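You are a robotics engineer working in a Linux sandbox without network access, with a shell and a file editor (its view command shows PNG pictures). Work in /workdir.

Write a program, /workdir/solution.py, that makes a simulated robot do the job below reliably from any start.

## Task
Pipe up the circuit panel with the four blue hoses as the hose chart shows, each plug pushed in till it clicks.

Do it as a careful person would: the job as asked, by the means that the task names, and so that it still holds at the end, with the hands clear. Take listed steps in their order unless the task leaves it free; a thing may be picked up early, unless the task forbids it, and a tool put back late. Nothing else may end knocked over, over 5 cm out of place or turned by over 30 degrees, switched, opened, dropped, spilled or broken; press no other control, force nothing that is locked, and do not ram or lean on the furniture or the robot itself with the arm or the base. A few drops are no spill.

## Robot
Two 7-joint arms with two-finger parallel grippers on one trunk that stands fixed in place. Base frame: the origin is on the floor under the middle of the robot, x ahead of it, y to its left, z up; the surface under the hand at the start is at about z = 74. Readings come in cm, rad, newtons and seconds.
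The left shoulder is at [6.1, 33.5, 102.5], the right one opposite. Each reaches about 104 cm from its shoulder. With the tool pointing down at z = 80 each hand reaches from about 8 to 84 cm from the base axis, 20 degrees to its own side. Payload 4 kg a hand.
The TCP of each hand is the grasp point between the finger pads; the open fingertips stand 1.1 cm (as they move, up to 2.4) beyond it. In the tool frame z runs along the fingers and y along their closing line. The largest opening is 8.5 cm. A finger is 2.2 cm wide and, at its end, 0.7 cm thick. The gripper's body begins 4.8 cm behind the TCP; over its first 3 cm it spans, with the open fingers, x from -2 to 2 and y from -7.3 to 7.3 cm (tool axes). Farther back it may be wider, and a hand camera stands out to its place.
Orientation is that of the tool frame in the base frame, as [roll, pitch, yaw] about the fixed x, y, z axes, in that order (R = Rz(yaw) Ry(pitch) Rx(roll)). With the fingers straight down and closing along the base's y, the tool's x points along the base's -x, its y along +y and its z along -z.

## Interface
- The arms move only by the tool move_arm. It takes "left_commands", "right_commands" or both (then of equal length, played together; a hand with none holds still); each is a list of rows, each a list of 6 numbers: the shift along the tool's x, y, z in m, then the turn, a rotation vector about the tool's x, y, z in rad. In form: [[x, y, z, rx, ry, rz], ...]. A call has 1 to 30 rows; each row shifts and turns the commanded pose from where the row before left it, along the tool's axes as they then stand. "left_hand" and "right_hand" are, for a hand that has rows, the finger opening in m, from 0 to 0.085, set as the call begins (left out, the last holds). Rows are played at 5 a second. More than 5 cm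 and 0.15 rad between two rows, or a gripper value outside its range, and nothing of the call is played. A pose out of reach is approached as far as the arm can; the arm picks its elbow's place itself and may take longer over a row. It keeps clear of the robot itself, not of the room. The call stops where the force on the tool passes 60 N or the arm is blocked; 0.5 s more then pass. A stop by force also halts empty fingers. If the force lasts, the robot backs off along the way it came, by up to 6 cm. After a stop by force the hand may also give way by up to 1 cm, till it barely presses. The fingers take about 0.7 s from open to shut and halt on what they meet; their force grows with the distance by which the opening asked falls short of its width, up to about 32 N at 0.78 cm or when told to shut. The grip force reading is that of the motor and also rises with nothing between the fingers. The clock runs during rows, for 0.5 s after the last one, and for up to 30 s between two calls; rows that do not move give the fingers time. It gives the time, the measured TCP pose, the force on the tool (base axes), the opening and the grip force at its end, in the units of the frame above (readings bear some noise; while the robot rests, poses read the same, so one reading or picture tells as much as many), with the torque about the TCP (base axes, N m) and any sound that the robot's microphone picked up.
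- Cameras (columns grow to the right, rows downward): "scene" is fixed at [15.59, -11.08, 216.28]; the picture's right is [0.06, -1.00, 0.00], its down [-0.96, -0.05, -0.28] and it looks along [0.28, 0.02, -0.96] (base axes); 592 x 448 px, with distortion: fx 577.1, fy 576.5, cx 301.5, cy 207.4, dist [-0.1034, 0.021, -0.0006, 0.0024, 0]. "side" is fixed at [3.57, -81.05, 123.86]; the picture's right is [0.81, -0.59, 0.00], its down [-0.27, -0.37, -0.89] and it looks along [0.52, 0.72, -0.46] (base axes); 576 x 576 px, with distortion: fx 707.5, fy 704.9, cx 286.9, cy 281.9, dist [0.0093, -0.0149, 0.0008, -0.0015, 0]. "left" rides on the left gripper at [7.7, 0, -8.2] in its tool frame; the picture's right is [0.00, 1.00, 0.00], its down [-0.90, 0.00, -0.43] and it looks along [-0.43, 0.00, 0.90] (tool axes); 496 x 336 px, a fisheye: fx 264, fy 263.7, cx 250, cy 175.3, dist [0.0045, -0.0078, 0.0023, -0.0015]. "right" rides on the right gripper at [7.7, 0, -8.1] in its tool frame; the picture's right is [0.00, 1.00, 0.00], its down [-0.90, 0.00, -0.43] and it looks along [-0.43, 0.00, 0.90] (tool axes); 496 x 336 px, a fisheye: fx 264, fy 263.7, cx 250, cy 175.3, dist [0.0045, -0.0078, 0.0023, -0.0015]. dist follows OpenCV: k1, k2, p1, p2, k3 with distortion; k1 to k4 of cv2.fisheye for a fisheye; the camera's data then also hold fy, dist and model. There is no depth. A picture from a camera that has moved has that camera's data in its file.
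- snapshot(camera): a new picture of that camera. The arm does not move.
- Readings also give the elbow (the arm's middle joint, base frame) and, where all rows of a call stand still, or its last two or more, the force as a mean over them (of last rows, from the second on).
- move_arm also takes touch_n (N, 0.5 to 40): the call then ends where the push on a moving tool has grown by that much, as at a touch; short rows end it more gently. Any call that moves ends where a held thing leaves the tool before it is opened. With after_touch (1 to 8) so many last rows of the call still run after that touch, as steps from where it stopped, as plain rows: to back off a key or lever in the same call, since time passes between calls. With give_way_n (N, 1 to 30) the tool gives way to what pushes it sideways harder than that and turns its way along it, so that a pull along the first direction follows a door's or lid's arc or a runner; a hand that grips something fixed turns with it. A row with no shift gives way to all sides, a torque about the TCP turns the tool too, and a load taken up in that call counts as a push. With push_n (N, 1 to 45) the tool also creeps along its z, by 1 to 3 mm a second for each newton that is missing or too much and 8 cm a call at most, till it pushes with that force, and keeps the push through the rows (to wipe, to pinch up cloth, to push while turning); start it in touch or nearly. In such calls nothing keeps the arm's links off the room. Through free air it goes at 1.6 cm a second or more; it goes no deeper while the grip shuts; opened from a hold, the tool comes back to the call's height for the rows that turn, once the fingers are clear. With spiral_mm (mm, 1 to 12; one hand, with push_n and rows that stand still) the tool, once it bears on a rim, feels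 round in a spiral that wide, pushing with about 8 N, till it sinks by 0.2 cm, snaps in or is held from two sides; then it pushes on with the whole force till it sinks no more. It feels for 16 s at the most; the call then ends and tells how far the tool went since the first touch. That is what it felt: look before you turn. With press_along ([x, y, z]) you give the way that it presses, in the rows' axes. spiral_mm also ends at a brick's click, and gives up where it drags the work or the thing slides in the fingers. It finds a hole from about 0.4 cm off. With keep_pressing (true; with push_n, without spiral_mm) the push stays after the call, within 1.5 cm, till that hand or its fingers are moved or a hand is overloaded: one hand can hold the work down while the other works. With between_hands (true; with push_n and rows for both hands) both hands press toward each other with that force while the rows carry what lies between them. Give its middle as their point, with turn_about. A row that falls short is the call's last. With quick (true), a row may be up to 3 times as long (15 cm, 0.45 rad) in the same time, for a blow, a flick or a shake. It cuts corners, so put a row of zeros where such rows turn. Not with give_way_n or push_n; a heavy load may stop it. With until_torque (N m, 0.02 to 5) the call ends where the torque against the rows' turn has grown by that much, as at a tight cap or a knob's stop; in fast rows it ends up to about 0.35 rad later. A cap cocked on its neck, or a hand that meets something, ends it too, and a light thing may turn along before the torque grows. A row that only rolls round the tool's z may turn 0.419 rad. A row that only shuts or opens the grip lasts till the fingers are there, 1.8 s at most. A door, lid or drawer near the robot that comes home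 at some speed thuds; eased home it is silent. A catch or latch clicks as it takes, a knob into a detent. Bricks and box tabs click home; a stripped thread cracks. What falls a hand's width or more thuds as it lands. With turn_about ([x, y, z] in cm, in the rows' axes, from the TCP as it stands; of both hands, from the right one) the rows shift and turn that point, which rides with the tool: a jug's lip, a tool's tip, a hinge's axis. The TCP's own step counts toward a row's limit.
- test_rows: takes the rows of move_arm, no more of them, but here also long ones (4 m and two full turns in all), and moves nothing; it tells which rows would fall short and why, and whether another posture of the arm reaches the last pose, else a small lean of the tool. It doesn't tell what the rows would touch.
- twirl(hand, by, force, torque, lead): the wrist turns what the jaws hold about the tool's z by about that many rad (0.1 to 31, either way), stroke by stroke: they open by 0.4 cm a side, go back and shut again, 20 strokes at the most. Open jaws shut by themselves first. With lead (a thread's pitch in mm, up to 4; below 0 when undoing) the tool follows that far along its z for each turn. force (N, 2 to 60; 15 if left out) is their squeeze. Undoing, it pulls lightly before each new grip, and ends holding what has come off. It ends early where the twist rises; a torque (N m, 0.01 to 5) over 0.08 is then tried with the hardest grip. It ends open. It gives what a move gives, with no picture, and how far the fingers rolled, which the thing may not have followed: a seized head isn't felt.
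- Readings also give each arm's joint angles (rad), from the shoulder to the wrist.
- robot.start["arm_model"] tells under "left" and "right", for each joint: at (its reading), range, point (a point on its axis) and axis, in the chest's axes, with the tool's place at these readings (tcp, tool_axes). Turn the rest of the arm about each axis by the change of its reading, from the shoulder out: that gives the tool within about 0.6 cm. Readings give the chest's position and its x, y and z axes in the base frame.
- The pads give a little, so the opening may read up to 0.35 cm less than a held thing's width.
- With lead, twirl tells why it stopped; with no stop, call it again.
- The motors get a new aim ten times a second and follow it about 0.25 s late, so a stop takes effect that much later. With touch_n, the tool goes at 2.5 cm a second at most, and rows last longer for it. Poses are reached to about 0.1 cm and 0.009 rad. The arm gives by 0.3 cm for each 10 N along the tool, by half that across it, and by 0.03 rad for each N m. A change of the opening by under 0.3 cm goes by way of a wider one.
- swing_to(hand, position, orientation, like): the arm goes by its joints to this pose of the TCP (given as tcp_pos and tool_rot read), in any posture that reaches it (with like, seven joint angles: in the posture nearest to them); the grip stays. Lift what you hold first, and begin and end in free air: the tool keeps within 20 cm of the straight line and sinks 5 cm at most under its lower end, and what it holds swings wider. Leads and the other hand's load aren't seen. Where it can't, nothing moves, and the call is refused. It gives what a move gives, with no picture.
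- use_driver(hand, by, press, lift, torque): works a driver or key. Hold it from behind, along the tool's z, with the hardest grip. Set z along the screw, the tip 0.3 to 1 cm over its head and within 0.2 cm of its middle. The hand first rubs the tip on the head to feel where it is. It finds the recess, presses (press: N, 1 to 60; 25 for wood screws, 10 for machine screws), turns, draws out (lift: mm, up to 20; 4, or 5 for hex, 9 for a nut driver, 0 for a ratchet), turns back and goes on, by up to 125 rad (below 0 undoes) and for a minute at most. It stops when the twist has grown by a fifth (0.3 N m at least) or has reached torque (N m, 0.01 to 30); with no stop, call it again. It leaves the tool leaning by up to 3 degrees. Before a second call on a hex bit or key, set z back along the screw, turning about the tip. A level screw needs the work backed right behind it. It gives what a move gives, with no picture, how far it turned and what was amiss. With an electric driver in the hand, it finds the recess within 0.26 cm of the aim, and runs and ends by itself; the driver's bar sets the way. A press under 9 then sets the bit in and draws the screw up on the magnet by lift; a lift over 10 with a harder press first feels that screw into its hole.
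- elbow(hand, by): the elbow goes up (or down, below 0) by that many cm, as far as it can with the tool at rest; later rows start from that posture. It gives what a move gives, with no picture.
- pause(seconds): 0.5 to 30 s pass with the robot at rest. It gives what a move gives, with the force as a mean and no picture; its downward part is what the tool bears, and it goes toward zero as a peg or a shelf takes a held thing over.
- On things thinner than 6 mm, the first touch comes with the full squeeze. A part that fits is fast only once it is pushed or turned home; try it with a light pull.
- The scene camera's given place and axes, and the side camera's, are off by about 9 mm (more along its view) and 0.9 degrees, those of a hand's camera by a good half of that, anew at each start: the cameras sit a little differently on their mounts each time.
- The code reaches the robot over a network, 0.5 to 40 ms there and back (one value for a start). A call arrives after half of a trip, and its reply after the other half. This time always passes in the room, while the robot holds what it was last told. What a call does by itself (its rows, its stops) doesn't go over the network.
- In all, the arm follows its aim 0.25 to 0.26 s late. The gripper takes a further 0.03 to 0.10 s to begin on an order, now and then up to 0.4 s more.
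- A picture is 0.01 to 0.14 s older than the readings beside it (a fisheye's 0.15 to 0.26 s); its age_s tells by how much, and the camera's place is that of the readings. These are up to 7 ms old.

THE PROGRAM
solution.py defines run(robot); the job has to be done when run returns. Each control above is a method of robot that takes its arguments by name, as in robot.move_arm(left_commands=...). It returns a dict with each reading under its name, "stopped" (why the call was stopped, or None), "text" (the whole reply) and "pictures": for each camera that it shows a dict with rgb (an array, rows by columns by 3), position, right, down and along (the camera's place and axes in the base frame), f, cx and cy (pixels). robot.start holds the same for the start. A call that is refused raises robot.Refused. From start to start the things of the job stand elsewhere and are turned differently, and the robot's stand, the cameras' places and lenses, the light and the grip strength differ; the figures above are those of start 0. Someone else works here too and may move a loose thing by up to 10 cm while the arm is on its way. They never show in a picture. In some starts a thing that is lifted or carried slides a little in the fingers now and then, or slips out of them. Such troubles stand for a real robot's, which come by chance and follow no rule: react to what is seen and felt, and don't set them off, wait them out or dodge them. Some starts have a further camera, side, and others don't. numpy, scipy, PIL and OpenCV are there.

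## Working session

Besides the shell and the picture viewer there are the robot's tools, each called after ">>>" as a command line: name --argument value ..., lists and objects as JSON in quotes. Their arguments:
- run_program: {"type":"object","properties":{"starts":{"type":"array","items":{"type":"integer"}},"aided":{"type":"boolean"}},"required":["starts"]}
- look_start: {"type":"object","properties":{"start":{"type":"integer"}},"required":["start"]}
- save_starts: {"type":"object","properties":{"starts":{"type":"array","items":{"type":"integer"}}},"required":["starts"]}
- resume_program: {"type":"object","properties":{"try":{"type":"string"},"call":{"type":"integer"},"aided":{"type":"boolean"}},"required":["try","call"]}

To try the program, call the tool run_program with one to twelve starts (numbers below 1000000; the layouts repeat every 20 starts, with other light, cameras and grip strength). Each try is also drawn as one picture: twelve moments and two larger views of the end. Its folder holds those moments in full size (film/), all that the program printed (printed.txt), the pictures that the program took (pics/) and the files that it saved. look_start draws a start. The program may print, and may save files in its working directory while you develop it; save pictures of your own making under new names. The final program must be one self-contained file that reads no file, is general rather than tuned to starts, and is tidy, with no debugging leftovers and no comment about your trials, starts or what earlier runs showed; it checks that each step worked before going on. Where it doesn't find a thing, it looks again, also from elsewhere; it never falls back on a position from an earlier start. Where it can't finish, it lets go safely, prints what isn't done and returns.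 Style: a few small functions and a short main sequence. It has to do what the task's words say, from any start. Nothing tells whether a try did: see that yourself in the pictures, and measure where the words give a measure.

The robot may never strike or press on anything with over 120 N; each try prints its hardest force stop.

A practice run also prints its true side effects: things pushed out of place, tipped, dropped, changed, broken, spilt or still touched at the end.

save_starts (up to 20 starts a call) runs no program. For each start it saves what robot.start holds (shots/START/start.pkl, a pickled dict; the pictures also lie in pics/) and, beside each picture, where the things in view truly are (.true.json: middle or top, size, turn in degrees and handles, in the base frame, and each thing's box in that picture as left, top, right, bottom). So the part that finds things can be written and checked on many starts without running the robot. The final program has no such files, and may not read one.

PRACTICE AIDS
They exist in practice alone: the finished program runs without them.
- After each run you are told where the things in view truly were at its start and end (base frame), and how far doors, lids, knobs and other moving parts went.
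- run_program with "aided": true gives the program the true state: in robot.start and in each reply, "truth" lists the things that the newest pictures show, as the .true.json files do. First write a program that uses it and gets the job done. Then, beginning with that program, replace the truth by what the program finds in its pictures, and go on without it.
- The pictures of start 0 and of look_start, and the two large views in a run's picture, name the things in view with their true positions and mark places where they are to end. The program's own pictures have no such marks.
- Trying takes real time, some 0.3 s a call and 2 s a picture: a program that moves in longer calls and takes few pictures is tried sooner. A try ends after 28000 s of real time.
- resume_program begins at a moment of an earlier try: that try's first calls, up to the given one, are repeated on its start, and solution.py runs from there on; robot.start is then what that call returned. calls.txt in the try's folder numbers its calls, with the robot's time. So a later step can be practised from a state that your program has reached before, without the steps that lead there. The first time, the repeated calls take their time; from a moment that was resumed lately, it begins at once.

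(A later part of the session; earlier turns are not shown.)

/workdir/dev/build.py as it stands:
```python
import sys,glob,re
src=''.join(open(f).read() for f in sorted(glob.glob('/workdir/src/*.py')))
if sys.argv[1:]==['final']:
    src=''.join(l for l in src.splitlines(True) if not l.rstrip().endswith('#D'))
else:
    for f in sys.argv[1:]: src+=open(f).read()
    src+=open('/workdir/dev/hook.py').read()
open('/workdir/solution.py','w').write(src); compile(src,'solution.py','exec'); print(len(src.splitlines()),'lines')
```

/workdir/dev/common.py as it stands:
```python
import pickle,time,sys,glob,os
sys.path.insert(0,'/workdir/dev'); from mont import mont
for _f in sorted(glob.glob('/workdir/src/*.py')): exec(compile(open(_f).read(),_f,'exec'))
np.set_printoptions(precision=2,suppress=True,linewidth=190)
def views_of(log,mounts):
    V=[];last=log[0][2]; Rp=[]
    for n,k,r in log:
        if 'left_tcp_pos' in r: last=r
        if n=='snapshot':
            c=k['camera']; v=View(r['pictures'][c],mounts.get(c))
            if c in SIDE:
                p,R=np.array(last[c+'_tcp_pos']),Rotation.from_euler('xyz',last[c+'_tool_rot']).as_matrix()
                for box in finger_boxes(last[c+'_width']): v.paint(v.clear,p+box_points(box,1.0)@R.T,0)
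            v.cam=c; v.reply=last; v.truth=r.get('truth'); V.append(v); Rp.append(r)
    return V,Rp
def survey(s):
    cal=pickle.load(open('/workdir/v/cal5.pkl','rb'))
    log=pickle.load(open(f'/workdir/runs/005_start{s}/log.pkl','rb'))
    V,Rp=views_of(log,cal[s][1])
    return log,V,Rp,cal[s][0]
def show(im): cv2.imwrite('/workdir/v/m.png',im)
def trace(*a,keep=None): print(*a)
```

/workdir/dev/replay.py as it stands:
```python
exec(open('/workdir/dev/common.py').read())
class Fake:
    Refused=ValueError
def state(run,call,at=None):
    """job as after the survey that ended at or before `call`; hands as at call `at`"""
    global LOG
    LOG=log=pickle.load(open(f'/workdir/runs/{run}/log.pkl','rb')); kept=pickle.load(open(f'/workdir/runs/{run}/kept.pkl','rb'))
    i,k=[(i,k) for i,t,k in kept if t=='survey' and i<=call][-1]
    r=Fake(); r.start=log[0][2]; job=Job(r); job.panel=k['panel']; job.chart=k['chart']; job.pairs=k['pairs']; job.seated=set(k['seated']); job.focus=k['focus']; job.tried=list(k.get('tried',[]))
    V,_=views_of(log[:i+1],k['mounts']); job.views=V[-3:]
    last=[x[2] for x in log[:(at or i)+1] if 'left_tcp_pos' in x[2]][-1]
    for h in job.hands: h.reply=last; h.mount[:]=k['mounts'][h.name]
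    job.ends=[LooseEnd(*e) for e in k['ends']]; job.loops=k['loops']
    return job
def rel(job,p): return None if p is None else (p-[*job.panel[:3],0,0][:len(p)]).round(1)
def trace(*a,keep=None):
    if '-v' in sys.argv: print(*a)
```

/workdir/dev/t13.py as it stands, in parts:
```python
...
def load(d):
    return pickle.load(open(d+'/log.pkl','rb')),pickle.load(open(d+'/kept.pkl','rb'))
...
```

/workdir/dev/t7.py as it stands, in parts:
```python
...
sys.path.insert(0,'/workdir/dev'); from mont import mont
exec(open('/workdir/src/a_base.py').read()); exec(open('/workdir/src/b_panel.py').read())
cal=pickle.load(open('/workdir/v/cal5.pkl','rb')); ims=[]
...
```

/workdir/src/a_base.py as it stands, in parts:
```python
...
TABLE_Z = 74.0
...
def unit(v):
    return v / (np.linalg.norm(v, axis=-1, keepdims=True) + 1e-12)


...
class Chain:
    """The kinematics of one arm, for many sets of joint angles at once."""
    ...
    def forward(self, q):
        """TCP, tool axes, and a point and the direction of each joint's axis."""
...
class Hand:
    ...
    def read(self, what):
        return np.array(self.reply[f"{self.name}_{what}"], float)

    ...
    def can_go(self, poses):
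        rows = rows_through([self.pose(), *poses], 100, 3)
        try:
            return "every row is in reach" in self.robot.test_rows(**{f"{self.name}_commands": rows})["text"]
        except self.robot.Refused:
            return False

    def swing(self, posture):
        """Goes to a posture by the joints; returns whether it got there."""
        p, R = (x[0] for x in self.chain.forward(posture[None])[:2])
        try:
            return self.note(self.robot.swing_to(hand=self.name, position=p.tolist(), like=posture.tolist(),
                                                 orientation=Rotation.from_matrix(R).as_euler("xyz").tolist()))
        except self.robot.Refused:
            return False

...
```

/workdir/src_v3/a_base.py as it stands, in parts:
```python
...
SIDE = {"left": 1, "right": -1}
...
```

```bash
cd /workdir; cat > dev/t32.py <<'E'
exec(open('/workdir/dev/common.py').read())
rows=[]
for d in sorted(glob.glob('runs/0*[679]_start*'))+sorted(glob.glob('runs/01*')):
    if not os.path.exists(d+'/log.pkl'): continue
    log=pickle.load(open(d+'/log.pkl','rb')); ch={n:Chain(log[0][2],n) for n in SIDE}; last=log[0][2]
    for i,(n,k,r) in enumerate(log):
        if n=='swing_to':
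            h=k['hand']; q0=np.array(last[h+'_joint angles']); q1=np.array(k['like']); P=ch[h].forward(np.linspace(q0,q1,21))[0]
            u=unit(P[-1]-P[0]); s=np.clip((P-P[0])@u,0,np.linalg.norm(P[-1]-P[0])); dev=np.linalg.norm(P-P[0]-s[:,None]*u,axis=1).max(); sink=min(P[0,2],P[-1,2])-P[:,2].min()
            ref='refused' in r
            rows.append((d[5:],i,ref,dev,sink,np.abs(q1-q0).max(),0 if ref else r['time_s']-last['time_s'],0 if ref else np.abs(np.array(r[h+'_joint angles'])-q1).max()))
        if 'left_tcp_pos' in r: last=r
print(len(rows))
for r in rows:
    if r[2] or r[3]>16 or r[4]>3.5 or r[7]>0.15: print(r[:3],np.array(r[3:]))
E
python dev/t32.py
```

```text
1195
('006_start0', 6, True) [12.97  8.63  1.72  0.    0.  ]
('006_start0', 7, False) [18.72  0.53  2.08  6.5   0.09]
('006_start0', 15, False) [6.99 4.18 1.71 5.4  0.  ]
('006_start0', 17, False) [5.75 4.64 2.66 8.4  0.02]
('006_start0', 36, False) [8.09 4.97 1.92 5.5  0.01]
('006_start0', 38, False) [5.63 4.55 2.67 8.4  0.  ]
('006_start0', 56, False) [8.1  5.   1.93 5.6  0.01]
('006_start0', 58, False) [5.76 4.66 2.66 8.4  0.01]
('006_start0', 75, False) [16.4  14.94  3.51 10.8   0.03]
('006_start0', 77, False) [6.68 3.9  1.65 5.5  0.  ]
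('006_start0', 79, False) [5.76 4.67 2.66 8.3  0.01]
('006_start0', 98, False) [6.67 3.92 1.65 5.5  0.01]
('006_start0', 100, False) [5.73 4.61 2.66 8.4  0.01]
('006_start0', 118, False) [8.8  5.49 2.06 5.9  0.01]
('006_start0', 120, False) [5.64 4.55 2.66 8.4  0.01]
('006_start0', 138, False) [7.8  4.78 1.87 5.5  0.  ]
('006_start0', 140, False) [5.76 4.64 2.66 8.4  0.01]
('006_start0', 156, False) [15.66  6.94  1.96  6.4   0.05]
('006_start0', 190, False) [5.27 3.63 2.6  8.2  0.01]
('006_start0', 314, False) [5.13 4.46 1.62 8.3  0.08]
('006_start0', 336, False) [5.33 3.66 2.61 8.3  0.01]
('006_start1', 6, True) [24.08  6.15  1.93  0.    0.  ]
('006_start1', 7, True) [19.13 11.16  1.91  0.    0.  ]
('006_start1', 14, False) [11.06  3.64  1.8   6.1   0.05]
('006_start1', 18, False) [6.09 5.09 2.66 8.4  0.01]
('006_start1', 37, False) [8.32 5.29 2.24 6.4  0.02]
('006_start1', 39, False) [5.95 4.98 2.67 8.4  0.02]
('006_start1', 56, False) [9.01 7.06 2.67 8.4  0.02]
('006_start1', 58, False) [7.07 4.37 1.97 5.7  0.02]
('006_start1', 60, False) [6.02 5.05 2.67 8.4  0.03]
('006_start1', 64, False) [7.13 4.36 1.98 5.7  0.02]
('006_start1', 66, False) [5.93 4.98 2.67 8.4  0.01]
('006_start1', 70, False) [7.05 4.3  1.96 5.7  0.02]
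('006_start1', 72, False) [6.05 5.07 2.66 8.3  0.03]
('006_start1', 76, False) [7.06 4.36 1.96 5.7  0.02]
('006_start1', 78, False) [5.93 4.97 2.67 8.4  0.03]
('006_start1', 82, False) [7.04 4.37 1.96 5.7  0.02]
('006_start1', 84, False) [5.91 4.94 2.67 8.4  0.04]
('006_start1', 88, False) [7.03 4.36 1.96 5.7  0.01]
('006_start1', 90, False) [5.96 5.   2.67 8.4  0.02]
('006_start1', 122, False) [4.32 3.5  1.04 3.5  0.04]
('006_start1', 126, False) [5.41 3.84 2.61 8.2  0.05]
('006_start1', 147, False) [5.47 3.87 2.61 8.2  0.02]
('006_start1', 180, False) [6.82 5.98 1.98 5.7  0.01]
('006_start1', 182, False) [8.78 4.11 1.92 6.1  0.01]
('006_start1', 200, False) [6.81 6.01 1.98 5.7  0.01]
('006_start1', 202, False) [8.74 4.14 1.92 6.2  0.03]
('006_start16', 14, False) [7.32 4.39 1.95 5.8  0.02]
('006_start16', 16, False) [5.78 4.59 2.65 8.4  0.02]
('006_start16', 35, False) [6.32 3.51 1.69 5.1  0.02]
('006_start16', 37, False) [5.73 4.55 2.65 8.4  0.04]
('006_start16', 56, False) [7.58 4.52 2.02 6.   0.02]
('006_start16', 58, False) [5.78 4.58 2.65 8.3  0.04]
('006_start16', 77, False) [7.71 4.68 2.06 6.   0.02]
('006_start16', 79, False) [5.73 4.54 2.66 8.4  0.04]
('006_start16', 91, False) [8.81 5.55 2.34 6.8  0.02]
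('006_start16', 93, False) [5.76 4.57 2.65 8.4  0.04]
('006_start16', 115, False) [7.8  4.8  2.08 6.   0.02]
('006_start16', 117, False) [5.74 4.55 2.65 8.4  0.04]
('006_start16', 121, False) [7.87 4.81 2.1  6.   0.02]
('006_start16', 123, False) [5.75 4.57 2.65 8.4  0.07]
('006_start16', 127, False) [7.84 4.81 2.09 6.   0.02]
('006_start16', 129, False) [5.79 4.6  2.65 8.4  0.06]
('006_start16', 159, False) [7.32 4.25 1.86 5.5  0.02]
('006_start16', 161, False) [5.66 4.31 2.63 8.3  0.01]
('006_start16', 182, False) [5.7  4.34 2.64 8.4  0.04]
('006_start16', 201, False) [8.6  5.27 2.24 6.4  0.02]
('006_start16', 203, False) [5.62 4.3  2.63 8.3  0.02]
('006_start16', 221, False) [8.54 5.28 2.24 6.4  0.02]
('006_start16', 223, False) [5.69 4.36 2.63 8.4  0.06]
('006_start16', 225, False) [ 7.5   3.68  2.03 10.7   0.01]
('006_start16', 239, False) [6.59 3.76 2.88 9.   0.07]
('006_start16', 241, False) [7.59 4.47 1.95 5.6  0.02]
('006_start16', 243, False) [5.63 4.29 2.64 8.4  0.04]
('006_start16', 245, False) [ 6.6   3.73  1.91 10.2   0.04]
('006_start16', 261, False) [12.27  7.53  3.11  8.6   0.02]
('006_start16', 263, False) [5.61 4.31 2.63 8.3  0.04]
('006_start16', 265, False) [ 8.32  3.76  1.96 10.5   0.04]
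('006_start16', 281, False) [12.66  7.72  3.18  8.8   0.01]
('006_start16', 283, False) [5.54 4.24 2.64 8.3  0.03]
('006_start16', 302, False) [8.59 5.31 2.24 6.4  0.02]
('006_start16', 304, False) [5.67 4.31 2.63 8.4  0.06]
('006_start16', 308, False) [8.73 5.29 2.27 6.5  0.02]
('006_start16', 310, False) [5.61 4.28 2.64 8.3  0.01]
('006_start9', 10, False) [7.51 0.   1.76 6.5  0.24]
('006_start9', 14, False) [7.58 6.8  2.   5.9  0.  ]
('006_start9', 16, False) [8.97 4.19 1.95 6.2  0.03]
('006_start9', 35, False) [1.63 0.51 1.89 6.2  0.3 ]
('006_start9', 37, False) [9.34 6.69 2.29 7.5  0.05]
('006_start9', 41, False) [2.65 1.24 1.79 5.9  0.35]
('006_start9', 43, False) [6.56 3.65 2.31 7.5  0.05]
('006_start9', 47, False) [2.7  1.24 1.78 5.9  0.36]
('006_start9', 49, False) [6.54 3.63 2.31 7.5  0.05]
('006_start9', 53, False) [2.65 1.26 1.8  5.9  0.33]
('006_start9', 55, False) [6.68 3.77 2.3  7.5  0.05]
('006_start9', 59, False) [2.75 1.28 1.78 5.9  0.38]
('006_start9', 61, False) [6.45 3.51 2.31 7.5  0.05]
('006_start9', 65, False) [2.64 1.24 1.79 5.9  0.33]
('006_start9', 67, False) [6.65 3.74 2.31 7.5  0.05]
('006_start9', 69, False) [14.4  11.44  2.78 10.9   0.07]
('006_start9', 83, False) [7.63 6.86 2.01 5.8  0.  ]
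('006_start9', 85, False) [8.99 4.16 1.96 6.3  0.03]
('006_start9', 104, False) [6.09 4.98 2.54 8.   0.29]
('006_start9', 106, False) [9.33 6.65 2.29 7.5  0.06]
('006_start9', 110, False) [2.72 1.3  1.78 5.9  0.25]
('006_start9', 112, False) [7.03 4.14 2.3  7.5  0.06]
('006_start9', 116, False) [2.67 1.22 1.78 5.9  0.21]
('006_start9', 118, False) [7.24 4.35 2.31 7.5  0.06]
('006_start9', 122, False) [2.65 1.22 1.79 5.9  0.37]
('006_start9', 124, False) [6.49 3.56 2.31 7.5  0.06]
('006_start9', 127, False) [16.85  0.    1.28  3.9   0.03]
('006_start9', 131, True) [16.22  2.8   1.61  0.    0.  ]
('006_start9', 132, True) [13.55  6.48  1.49  0.    0.  ]
('006_start9', 133, True) [12.61  9.96  1.47  0.    0.  ]
('006_start9', 134, True) [13.09  9.32  1.77  0.    0.  ]
('006_start9', 135, False) [17.51  1.47  2.07  6.6   0.04]
('006_start9', 141, False) [6.3  4.04 1.82 5.6  0.01]
('006_start9', 143, False) [5.35 4.63 2.72 8.5  0.02]
('006_start9', 162, False) [7.89 5.16 2.12 6.1  0.01]
('006_start9', 164, False) [5.32 4.59 2.72 8.6  0.03]
('006_start9', 181, False) [6.05 5.33 1.46 4.9  0.02]
('006_start9', 183, False) [6.28 3.95 1.8  5.6  0.01]
('006_start9', 185, False) [5.23 4.52 2.72 8.5  0.03]
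('006_start9', 203, False) [6.02 3.75 1.76 5.6  0.01]
('006_start9', 205, False) [5.32 4.6  2.71 8.5  0.02]
('006_start9', 223, False) [6.28 3.97 1.81 5.5  0.  ]
('006_start9', 225, False) [5.22 4.52 2.73 8.6  0.04]
('006_start9', 243, False) [6.48 4.13 1.85 5.5  0.  ]
('006_start9', 245, False) [5.29 4.59 2.72 8.6  0.03]
('006_start9', 262, True) [1.71 1.41 1.49 0.   0.  ]
('006_start9', 265, False) [6.24 3.96 1.8  5.5  0.  ]
('006_start9', 267, False) [5.22 4.51 2.72 8.6  0.04]
('006_start9', 286, False) [7.86 5.21 2.11 6.   0.  ]
('006_start9', 288, False) [5.23 4.53 2.72 8.6  0.02]
('007_start0', 15, True) [15.14  4.88  1.79  0.    0.  ]
('007_start0', 16, True) [13.09  8.62  1.68  0.    0.  ]
('007_start0', 17, False) [18.93  0.57  2.03  6.4   0.05]
('007_start0', 25, False) [7.   4.16 1.71 5.4  0.01]
('007_start0', 27, False) [5.77 4.63 2.67 8.4  0.01]
('007_start0', 37, True) [4.16 2.62 2.73 0.   0.  ]
('007_start0', 46, False) [7.99 4.87 1.9  5.6  0.01]
('007_start0', 48, False) [5.77 4.65 2.66 8.3  0.01]
('007_start0', 63, False) [8.28 5.01 1.93 5.6  0.  ]
('007_start0', 65, False) [5.6  4.36 2.65 8.4  0.04]
('007_start0', 75, False) [1.19 0.   1.16 4.   0.16]
('007_start0', 88, False) [8.57 5.13 1.97 5.8  0.01]
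('007_start0', 90, False) [5.62 4.33 2.65 8.3  0.01]
('007_start0', 108, False) [8.11 4.93 1.92 5.6  0.01]
('007_start0', 110, False) [5.77 4.64 2.66 8.4  0.  ]
('007_start0', 120, True) [2.05 0.21 2.79 0.   0.  ]
('007_start0', 127, False) [22.1   0.    1.87  5.5   0.  ]
('007_start0', 129, False) [8.07 4.98 1.92 5.6  0.01]
('007_start0', 131, False) [5.71 4.6  2.66 8.4  0.04]
('007_start0', 141, True) [2.03 0.87 2.76 0.   0.  ]
('007_start0', 148, False) [9.49 5.47 2.98 9.4  0.06]
('007_start0', 150, False) [15.9  14.09  2.88  8.4   0.02]
('007_start0', 162, True) [4.1  2.54 2.54 0.   0.  ]
('007_start0', 169, False) [8.62 6.79 2.74 8.8  0.07]
('007_start0', 171, False) [15.85 14.08  2.87  8.7   0.02]
('007_start0', 175, False) [6.71 4.25 1.78 8.5  0.02]
('007_start0', 188, False) [7.73 4.41 1.74 5.1  0.01]
('007_start0', 190, False) [5.53 4.13 2.64 8.4  0.01]
('007_start0', 200, True) [0.86 0.   3.25 0.   0.  ]
('007_start0', 209, False) [7.7  4.86 2.46 6.9  0.  ]
('007_start0', 221, True) [1.77 1.07 2.36 0.   0.  ]
('007_start0', 236, False) [8.23 5.11 1.95 5.5  0.01]
('007_start0', 238, False) [5.72 4.58 2.66 8.4  0.01]
('007_start0', 248, False) [7.11 4.22 1.73 5.4  0.01]
('007_start0', 250, False) [5.79 4.67 2.66 8.4  0.04]
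('007_start0', 282, False) [8.45 5.3  2.33 7.6  0.06]
('007_start0', 284, False) [12.65 10.54  2.77 11.8   0.08]
('007_start0', 303, False) [5.29 3.62 2.62 8.3  0.01]
('007_start0', 328, False) [9.51 6.53 2.31 7.5  0.06]
('007_start0', 344, False) [17.01 16.14  2.55  7.4   0.01]
('007_start1', 4, False) [ 7.65  3.96  4.25 12.9   0.01]
('007_start1', 15, True) [23.4   5.79  1.96  0.    0.  ]
('007_start1', 16, True) [18.73 10.56  1.89  0.    0.  ]
('007_start1', 17, True) [16.23 14.74  1.89  0.    0.  ]
('007_start1', 26, False) [6.79 4.19 1.92 5.7  0.02]
('007_start1', 28, False) [5.92 4.99 2.67 8.4  0.01]
('007_start1', 38, False) [2.14 0.69 2.07 6.6  0.26]
('007_start1', 51, False) [8.35 5.18 2.23 6.4  0.02]
('007_start1', 53, False) [5.62 4.44 2.65 8.3  0.04]
('007_start1', 71, False) [6.89 4.27 1.94 5.7  0.02]
('007_start1', 73, False) [5.94 5.02 2.67 8.4  0.02]
('007_start1', 83, True) [4.25 1.81 2.08 0.   0.  ]
('007_start1', 92, False) [7.1  4.39 1.99 5.7  0.02]
('007_start1', 94, False) [5.84 4.92 2.67 8.4  0.04]
('007_start1', 143, False) [5.9  3.72 2.11 5.9  0.01]
('007_start1', 160, False) [7.03 4.36 1.96 5.7  0.02]
('007_start1', 162, False) [6.03 5.12 2.67 8.3  0.01]
('007_start1', 172, True) [7.43 5.25 3.65 0.   0.  ]
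('007_start1', 181, False) [8.22 5.33 2.23 6.4  0.01]
('007_start1', 183, False) [6.06 5.16 2.67 8.4  0.01]
('007_start1', 198, False) [7.23 4.32 1.94 5.5  0.01]
('007_start1', 200, False) [5.34 4.3  2.69 8.5  0.03]
('007_start1', 210, True) [5.   3.23 2.4  0.   0.  ]
('007_start1', 219, False) [7.72 4.76 2.08 5.9  0.02]
('007_start1', 221, False) [5.29 4.24 2.69 8.5  0.03]
('007_start1', 231, True) [1.76 1.23 4.06 0.   0.  ]
('007_start1', 242, True) [8.97 0.   1.75 0.   0.  ]
('007_start1', 243, True) [6.33 0.   1.97 0.   0.  ]
('007_start1', 246, False) [7.64 4.66 2.05 6.   0.01]
('007_start1', 248, False) [5.38 4.33 2.69 8.4  0.06]
('007_start1', 265, True) [7.86 6.71 2.21 0.   0.  ]
('007_start1', 272, False) [25.34  0.    1.76  6.1   0.05]
('007_start1', 274, False) [8.34 7.5  2.22 6.3  0.01]
('007_start1', 276, False) [8.75 4.16 1.92 6.2  0.01]
('007_start1', 291, False) [5.34 4.64 1.56 4.7  0.  ]
('007_start1', 293, False) [9.26 4.3  1.98 6.3  0.01]
('007_start1', 320, False) [6.56 5.46 2.03 6.5  0.01]
('007_start1', 333, False) [2.95 1.3  1.74 5.8  0.23]
('007_start1', 339, False) [2.68 0.71 1.73 5.7  0.19]
('007_start1', 345, False) [7.97 5.27 2.1  5.9  0.  ]
('007_start1', 347, False) [6.6  5.76 2.64 8.5  0.04]
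('007_start1', 369, False) [9.96 4.13 1.83 8.9  0.07]
('007_start1', 417, False) [8.26 5.37 2.21 6.3  0.01]
('007_start1', 419, False) [6.13 5.22 2.66 8.4  0.02]
('007_start1', 440, False) [1.96 0.58 1.85 6.   0.24]
('007_start1', 442, False) [6.28 3.57 2.35 7.7  0.06]
('007_start1', 471, False) [5.39 4.7  1.56 4.7  0.  ]
('007_start1', 473, False) [9.29 4.29 1.98 6.4  0.01]
('007_start1', 483, False) [13.31 12.37  2.8   8.9   0.02]
('007_start1', 522, False) [1.63 0.5  1.89 6.1  0.29]
('007_start1', 524, False) [9.25 6.64 2.29 7.5  0.05]
('007_start1', 526, False) [8.99 4.08 2.15 9.9  0.04]
('007_start16', 23, False) [7.26 4.36 1.96 5.7  0.02]
('007_start16', 25, False) [5.74 4.57 2.66 8.4  0.04]
('007_start16', 78, False) [7.68 4.67 2.05 6.   0.01]
('007_start16', 80, False) [5.68 4.51 2.66 8.4  0.03]
('007_start16', 90, True) [6.9  2.94 2.67 0.   0.  ]
('007_start16', 111, False) [7.71 4.69 2.06 6.   0.01]
('007_start16', 113, False) [5.69 4.53 2.66 8.5  0.02]
('007_start16', 123, False) [7.73 4.71 2.07 6.   0.01]
('007_start16', 125, False) [5.72 4.54 2.66 8.4  0.03]
('007_start16', 135, False) [7.77 4.77 2.09 6.   0.01]
('007_start16', 137, False) [5.65 4.49 2.66 8.4  0.01]
('007_start16', 147, False) [8.37 5.25 2.24 6.5  0.01]
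('007_start16', 149, False) [5.69 4.53 2.66 8.4  0.06]
('007_start16', 154, False) [8.17 4.9  2.1  6.1  0.01]
('007_start16', 156, False) [5.62 4.27 2.63 8.4  0.01]
('007_start16', 171, False) [6.91 6.12 1.99 5.9  0.01]
('007_start16', 173, False) [8.72 4.07 1.91 6.2  0.02]
('007_start16', 183, True) [6.69 5.57 2.62 0.   0.  ]
('007_start16', 192, False) [2.77 0.68 1.71 5.8  0.16]
('007_start16', 209, False) [7.36 4.28 1.87 5.6  0.02]
('007_start16', 211, False) [5.78 4.39 2.63 8.4  0.05]
('007_start16', 221, False) [5.08 3.75 2.61 8.5  0.  ]
('007_start16', 232, False) [19.49  0.    1.68  5.1   0.01]
('007_start16', 234, False) [7.07 4.83 3.15 8.7  0.02]
('007_start16', 254, False) [8.51 5.23 2.21 6.4  0.02]
('007_start16', 256, False) [5.61 4.25 2.63 8.3  0.01]
('007_start16', 279, False) [8.35 4.86 2.02 5.9  0.01]
('007_start16', 281, False) [5.35 3.75 2.61 8.2  0.05]
('007_start16', 313, False) [6.84 6.06 1.97 5.8  0.01]
('007_start16', 315, False) [8.74 4.1  1.92 6.3  0.01]
('007_start16', 331, False) [7.66 6.86 3.17 9.9  0.02]
('007_start19', 21, False) [6.88 4.02 1.44 4.4  0.01]
('007_start19', 23, False) [4.89 4.18 1.63 4.9  0.02]
('007_start19', 35, True) [3.42 2.33 1.96 0.   0.  ]
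('007_start19', 61, False) [4.37 3.79 1.42 4.3  0.01]
('007_start19', 73, False) [11.45 10.78  4.07 11.6   0.04]
('007_start19', 104, False) [7.88 0.   1.38 0.8  1.38]
('007_start19', 138, False) [7.4  6.62 2.11 6.2  0.03]
('007_start19', 144, False) [8.01 5.32 2.44 6.9  0.03]
('007_start19', 146, False) [5.8  4.98 2.67 8.4  0.  ]
('007_start19', 150, False) [7.42 6.63 2.11 6.1  0.01]
('007_start19', 156, False) [7.96 5.29 2.42 6.9  0.04]
('007_start19', 158, False) [5.73 4.91 2.67 8.4  0.12]
('007_start19', 162, False) [7.21 6.44 2.08 6.7  0.03]
('007_start19', 168, False) [7.96 5.29 2.42 6.9  0.04]
('007_start19', 170, False) [5.77 4.95 2.67 8.4  0.15]
('007_start19', 174, False) [7.3  6.5  2.09 6.2  0.02]
('007_start19', 180, False) [7.91 5.29 2.41 6.8  0.03]
('007_start19', 182, False) [5.76 4.95 2.68 8.5  0.02]
('007_start19', 187, False) [5.65 4.66 2.86 9.1  0.02]
('007_start19', 191, False) [ 5.03  3.55  3.2  17.3   0.1 ]
('007_start19', 199, True) [6.2  5.04 3.13 0.   0.  ]
('007_start19', 208, False) [6.78 4.52 2.14 6.3  0.03]
('007_start19', 210, False) [5.88 5.2  2.68 8.4  0.06]
('007_start19', 225, False) [10.91  7.03  3.18  8.9   0.05]
('007_start19', 227, False) [5.56 4.5  2.65 8.4  0.13]
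('007_start19', 237, True) [5.71 4.18 3.12 0.   0.  ]
('007_start19', 246, False) [8.16 5.21 2.47 7.1  0.04]
('007_start19', 248, False) [5.61 4.55 2.65 8.3  0.05]
('007_start19', 263, False) [7.75 7.16 2.09 6.   0.01]
('007_start19', 265, False) [6.12 5.65 1.37 4.4  0.07]
('007_start19', 269, False) [7.59 7.   2.06 6.5  0.01]
('007_start19', 271, False) [6.1  5.66 1.38 4.3  0.06]
('007_start19', 286, False) [7.6  5.06 2.34 6.6  0.03]
('007_start19', 288, False) [5.83 5.05 2.68 8.4  0.02]
('007_start19', 290, False) [ 7.18  3.63  1.62 11.2   0.01]
('007_start19', 303, False) [6.78 4.28 2.13 6.2  0.04]
('007_start19', 305, False) [5.67 4.82 2.67 8.4  0.1 ]
('007_start19', 309, False) [6.69 4.24 2.11 6.1  0.03]
('007_start19', 311, False) [5.68 4.83 2.67 8.5  0.09]
('007_start19', 315, False) [6.71 4.27 2.11 6.1  0.04]
('007_start19', 317, False) [5.64 4.79 2.67 8.4  0.05]
('007_start19', 321, False) [6.85 4.6  2.15 6.2  0.02]
('007_start19', 323, False) [5.84 5.17 2.69 8.4  0.01]
('007_start19', 338, False) [7.6  6.97 2.06 6.1  0.01]
('007_start19', 340, False) [4.46 3.97 1.22 3.9  0.06]
('007_start19', 363, False) [7.91 5.08 2.41 6.7  0.04]
('007_start19', 365, False) [5.59 4.59 2.66 8.4  0.05]
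('007_start19', 380, False) [5.29 4.2  2.02 5.8  0.02]
('007_start19', 384, False) [ 9.7   8.28  2.13 10.6   0.06]
('007_start9', 6, True) [16.21  2.81  1.65  0.    0.  ]
('007_start9', 7, True) [12.32  9.58  1.47  0.    0.  ]
('007_start9', 8, True) [15.27 14.75  1.76  0.    0.  ]
('007_start9', 9, False) [22.64  0.    2.5   7.7   0.08]
('007_start9', 26, False) [7.61 6.83 2.02 5.9  0.  ]
('007_start9', 28, False) [8.95 4.15 1.96 6.3  0.02]
('007_start9', 55, False) [ 8.74  6.92  3.64 14.3   0.03]
('007_start9', 102, False) [2.58 1.17 1.8  5.9  0.28]
('007_start9', 104, False) [6.92 4.06 2.31 7.5  0.06]
('007_start9', 117, False) [36.19  0.    1.75  7.3   0.02]
('007_start9', 126, False) [2.6  1.19 1.8  6.   0.26]
('007_start9', 128, False) [7.04 4.15 2.31 7.5  0.06]
('007_start9', 141, False) [1.6  0.51 1.9  6.2  0.2 ]
('007_start9', 143, False) [8.94 6.29 2.3  7.5  0.05]
('007_start9', 158, False) [8.4  5.65 2.3  7.5  0.06]
('007_start9', 163, False) [11.91  7.65  2.91  8.2   0.01]
('007_start9', 165, False) [6.14 5.22 2.66 8.4  0.01]
('007_start9', 180, False) [5.44 4.76 1.57 4.8  0.  ]
('007_start9', 182, False) [9.31 4.26 1.99 6.3  0.01]
('007_start9', 197, False) [8.43 5.67 2.3  7.5  0.05]
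('007_start9', 314, False) [4.33 3.68 1.34 4.2  0.01]
('007_start9', 316, False) [9.53 4.34 2.   6.4  0.  ]
('007_start9', 331, False) [5.28 4.66 1.52 4.6  0.  ]
('007_start9', 333, False) [9.5  4.31 2.   6.4  0.01]
('007_start9', 348, False) [5.23 4.59 1.51 4.7  0.01]
('007_start9', 350, False) [9.53 4.34 2.   6.5  0.02]
('007_start9', 362, False) [72.15  0.    2.67 12.5   0.02]
('007_start9', 364, False) [6.53 4.15 1.84 5.5  0.  ]
('007_start9', 366, False) [6.39 5.56 2.65 8.4  0.05]
('007_start9', 376, True) [5.26 3.67 2.45 0.   0.  ]
('007_start9', 385, False) [8.42 5.59 2.2  6.4  0.  ]
('007_start9', 387, False) [6.52 5.65 2.65 8.3  0.02]
('007_start9', 397, True) [4.44 2.14 2.54 0.   0.  ]
('007_start9', 406, False) [7.97 5.23 2.11 6.1  0.  ]
('007_start9', 408, False) [6.48 5.63 2.65 8.4  0.05]
('007_start9', 423, False) [7.19 4.26 1.92 5.5  0.02]
('007_start9', 425, False) [5.8  4.63 2.65 8.4  0.06]
('007_start9', 435, True) [4.8  3.51 2.65 0.   0.  ]
('007_start9', 442, False) [21.96  0.    2.49  7.8   0.03]
('007_start9', 444, False) [7.61 4.6  2.03 6.   0.02]
('007_start9', 446, False) [5.66 4.51 2.65 8.3  0.01]
('007_start9', 456, False) [8.08 6.45 2.06 6.   0.06]
('007_start9', 467, False) [9.76 9.34 2.65 8.4  0.03]
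('007_start9', 469, False) [6.95 4.35 1.94 5.6  0.01]
('007_start9', 471, False) [6.23 5.31 2.65 8.3  0.01]
('007_start9', 486, False) [8.39 5.38 2.25 6.4  0.01]
('007_start9', 488, False) [5.98 5.07 2.66 8.7  0.03]
('007_start9', 506, False) [7.27 4.71 1.98 5.7  0.01]
('007_start9', 508, False) [6.54 5.66 2.65 8.4  0.01]
('007_start9', 518, False) [7.06 4.54 1.94 5.6  0.  ]
('007_start9', 520, False) [6.47 5.62 2.65 8.4  0.04]
('007_start9', 530, False) [7.02 4.53 1.93 5.6  0.01]
('007_start9', 532, False) [6.53 5.67 2.64 8.4  0.01]
('007_start9', 542, False) [7.1  4.61 1.95 5.7  0.01]
('007_start9', 544, False) [6.5  5.66 2.65 8.4  0.02]
('007_start9', 554, False) [6.99 4.45 1.92 5.6  0.01]
('007_start9', 556, False) [6.51 5.65 2.65 8.4  0.05]
('009_start0', 6, False) [17.57  6.44  3.11  9.7   0.03]
('009_start0', 10, False) [19.06  0.    2.33  7.4   0.03]
('009_start0', 59, False) [8.2  5.03 2.34 7.6  0.07]
('009_start0', 77, False) [8.85 7.38 2.56 8.   0.05]
('009_start0', 92, False) [ 5.4   4.7   1.81 12.8   0.08]
('009_start0', 114, False) [8.19 5.19 2.35 7.6  0.07]
('009_start0', 116, False) [12.32 10.31  2.7  12.7   0.04]
('009_start0', 135, False) [13.74  8.46  2.85  7.9   0.01]
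('009_start0', 137, False) [5.72 4.58 2.66 8.3  0.01]
('009_start0', 168, False) [8.31 5.05 1.94 5.6  0.01]
('009_start0', 170, False) [5.59 4.4  2.65 8.3  0.02]
('009_start0', 188, False) [18.55 18.27  1.74  7.3   0.03]
('009_start0', 190, False) [8.24 5.05 1.94 5.6  0.01]
('009_start0', 192, False) [5.8  4.65 2.65 8.3  0.  ]
('009_start0', 244, False) [18.31  0.    3.04  8.4   0.01]
('009_start1', 10, False) [18.2   0.    2.1   6.8   0.06]
('009_start1', 13, False) [13.76  7.14  3.99 12.2   0.03]
('009_start1', 24, False) [7.82 6.96 2.14 6.2  0.01]
('009_start1', 26, False) [8.71 4.09 1.91 6.2  0.01]
('009_start1', 59, False) [7.2  4.27 2.3  7.5  0.05]
('009_start1', 73, False) [18.85  0.    2.45  6.9   0.01]
('009_start1', 75, False) [20.79  0.83  3.18  8.8   0.01]
('009_start1', 77, False) [5.87 4.86 2.8  8.8  0.03]
('009_start1', 100, False) [2.67 0.61 1.72 5.6  0.19]
('009_start1', 133, False) [1.6  0.48 1.89 6.2  0.37]
('009_start1', 135, False) [8.48 5.66 2.29 7.4  0.06]
('009_start1', 158, False) [7.76 3.6  1.95 6.4  0.01]
('009_start1', 199, False) [6.24 5.32 3.22 9.9  0.01]
('009_start1', 201, False) [7.94 3.75 1.94 6.3  0.02]
('009_start1', 217, False) [4.95 4.01 2.93 9.2  0.03]
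('009_start1', 237, False) [17.32 17.25  1.67  5.7   0.01]
('009_start1', 239, False) [5.59 4.62 3.22 9.9  0.01]
('009_start1', 241, False) [7.7  3.56 1.95 6.4  0.02]
('009_start1', 272, False) [8.88 5.44 2.28 6.4  0.01]
('009_start1', 274, False) [5.5  4.18 2.64 8.4  0.05]
('009_start1', 293, False) [17.74  0.12  2.88  8.    0.01]
('009_start16', 57, False) [8.61 5.13 2.13 6.3  0.01]
('009_start16', 59, False) [5.43 3.84 2.61 8.3  0.04]
('009_start16', 77, False) [8.34 7.98 1.37 4.2  0.04]
('009_start16', 92, False) [ 9.66  7.64  1.87 12.5   0.01]
('009_start16', 110, False) [20.61 19.85  1.84  6.4   0.05]
('009_start16', 112, False) [6.52 5.65 1.94 5.7  0.01]
('009_start16', 114, False) [8.58 4.05 1.9  6.2  0.02]
('009_start16', 135, False) [6.32 3.52 1.69 5.1  0.02]
('009_start16', 137, False) [5.83 4.65 2.65 8.4  0.01]
('009_start16', 168, False) [8.61 7.75 3.   9.3  0.  ]
('009_start16', 170, False) [9.15 3.63 1.75 5.9  0.04]
('009_start16', 188, False) [17.8  14.85  2.96  9.5   0.02]
('009_start16', 190, False) [ 7.22  6.31  3.2  10.    0.02]
('009_start16', 192, False) [8.32 3.97 1.9  6.3  0.  ]
('009_start16', 223, False) [8.97 5.44 2.24 6.4  0.02]
('009_start16', 225, False) [5.48 3.88 2.61 8.3  0.04]
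('009_start16', 244, False) [20.88  0.09  3.3   9.1   0.01]
('009_start16', 246, False) [5.95 4.94 2.8  8.9  0.03]
('009_start19', 11, False) [22.75  0.    1.76  5.8   0.05]
('009_start19', 24, False) [8.68 7.42 2.7  8.8  0.02]
('009_start19', 28, False) [ 6.15  4.74  3.05 15.8   0.09]
('009_start19', 37, True) [8.39 8.25 2.68 0.   0.  ]
('009_start19', 46, False) [9.   8.   2.96 9.2  0.01]
('009_start19', 50, False) [ 5.01  4.47  3.06 14.6   0.06]
('009_start19', 59, False) [ 8.7   5.7   2.06 16.4   0.04]
('009_start19', 77, False) [14.38 14.13  2.71  8.6   0.03]
('009_start19', 79, False) [8.62 7.37 2.68 8.5  0.02]
('009_start19', 83, False) [ 4.68  3.95  1.19 10.3   0.03]
('009_start19', 99, False) [ 5.53  4.96  3.24 10.1   0.  ]
('009_start19', 101, False) [8.69 7.39 2.69 8.5  0.02]
('009_start9', 11, False) [21.93  0.    2.94  8.1   0.01]
('009_start9', 19, False) [10.71  6.24  1.41  6.5   0.01]
('009_start9', 24, False) [8.24 7.01 2.74 8.7  0.03]
('009_start9', 28, False) [6.08 3.98 2.25 9.4  0.07]
('009_start9', 42, False) [10.51  9.    2.64  9.    0.03]
('009_start9', 46, False) [5.96 3.61 2.39 9.5  0.04]
('009_start9', 55, False) [11.21 10.71  3.24 17.    0.01]
('009_start9', 73, False) [18.03  0.    1.85  5.9   0.02]
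('009_start9', 75, False) [10.87  9.44  2.57  8.3   0.04]
('009_start9', 108, False) [1.66 0.52 1.93 6.3  0.45]
('009_start9', 110, False) [8.48 6.02 2.35 7.6  0.05]
('009_start9', 125, False) [25.    0.    2.8   7.8   0.01]
('009_start9', 127, False) [17.48  0.    3.04  8.4   0.01]
('009_start9', 149, False) [6.27 6.1  3.13 9.8  0.01]
('009_start9', 151, False) [10.52  9.03  2.63  8.4   0.04]
('009_start9', 155, False) [ 5.31  4.12  3.05 11.1   0.06]
('009_start9', 184, False) [8.21 7.   2.78 8.8  0.03]
('009_start9', 186, False) [10.37  3.96  1.68  5.5   0.01]
('009_start9', 207, False) [1.91 0.65 1.86 6.   0.21]
('009_start9', 220, False) [2.63 2.08 2.   8.6  0.37]
('009_start9', 242, False) [6.99 4.09 2.3  7.5  0.06]
('009_start9', 260, False) [7.97 7.8  1.02 4.3  0.03]
('009_start9', 262, False) [6.06 5.39 1.74 5.2  0.01]
('009_start9', 264, False) [9.02 4.23 1.96 6.3  0.01]
('009_start9', 297, False) [7.51 5.68 2.39 7.7  0.06]
('009_start9', 315, False) [10.56 10.25  2.75  8.7   0.03]
('009_start9', 317, False) [9.91 8.49 2.72 8.6  0.03]
('009_start9', 319, False) [10.42  4.01  1.7   5.5   0.01]
```

```bash
cd /workdir; python - <<'E'
def sub(f,a,b,n=1):
    s=open(f).read(); assert s.count(a)>=1,(f,a); open(f,'w').write(s.replace(a,b,n))
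f='/workdir/src/a_base.py'
sub(f,'''    def swing(self, posture):
        """Goes to a posture by the joints; returns whether it got there."""
''','''    def swing(self, posture, in_stages=True):
        """Goes to a posture by the joints, high over the table also in two stages; returns whether it got there."""
''')
sub(f,'''        except self.robot.Refused:
            return False

    def look''','''        except self.robot.Refused:
            halfway = (self.read("joint angles") + posture) / 2
            high = self.chain.forward(halfway[None])[0][0, 2] > TABLE_Z + 43
            return in_stages and high and self.swing(halfway, False) and self.swing(posture, False)

    def look''')
E
python dev/build.py
```

```text
1291 lines
```

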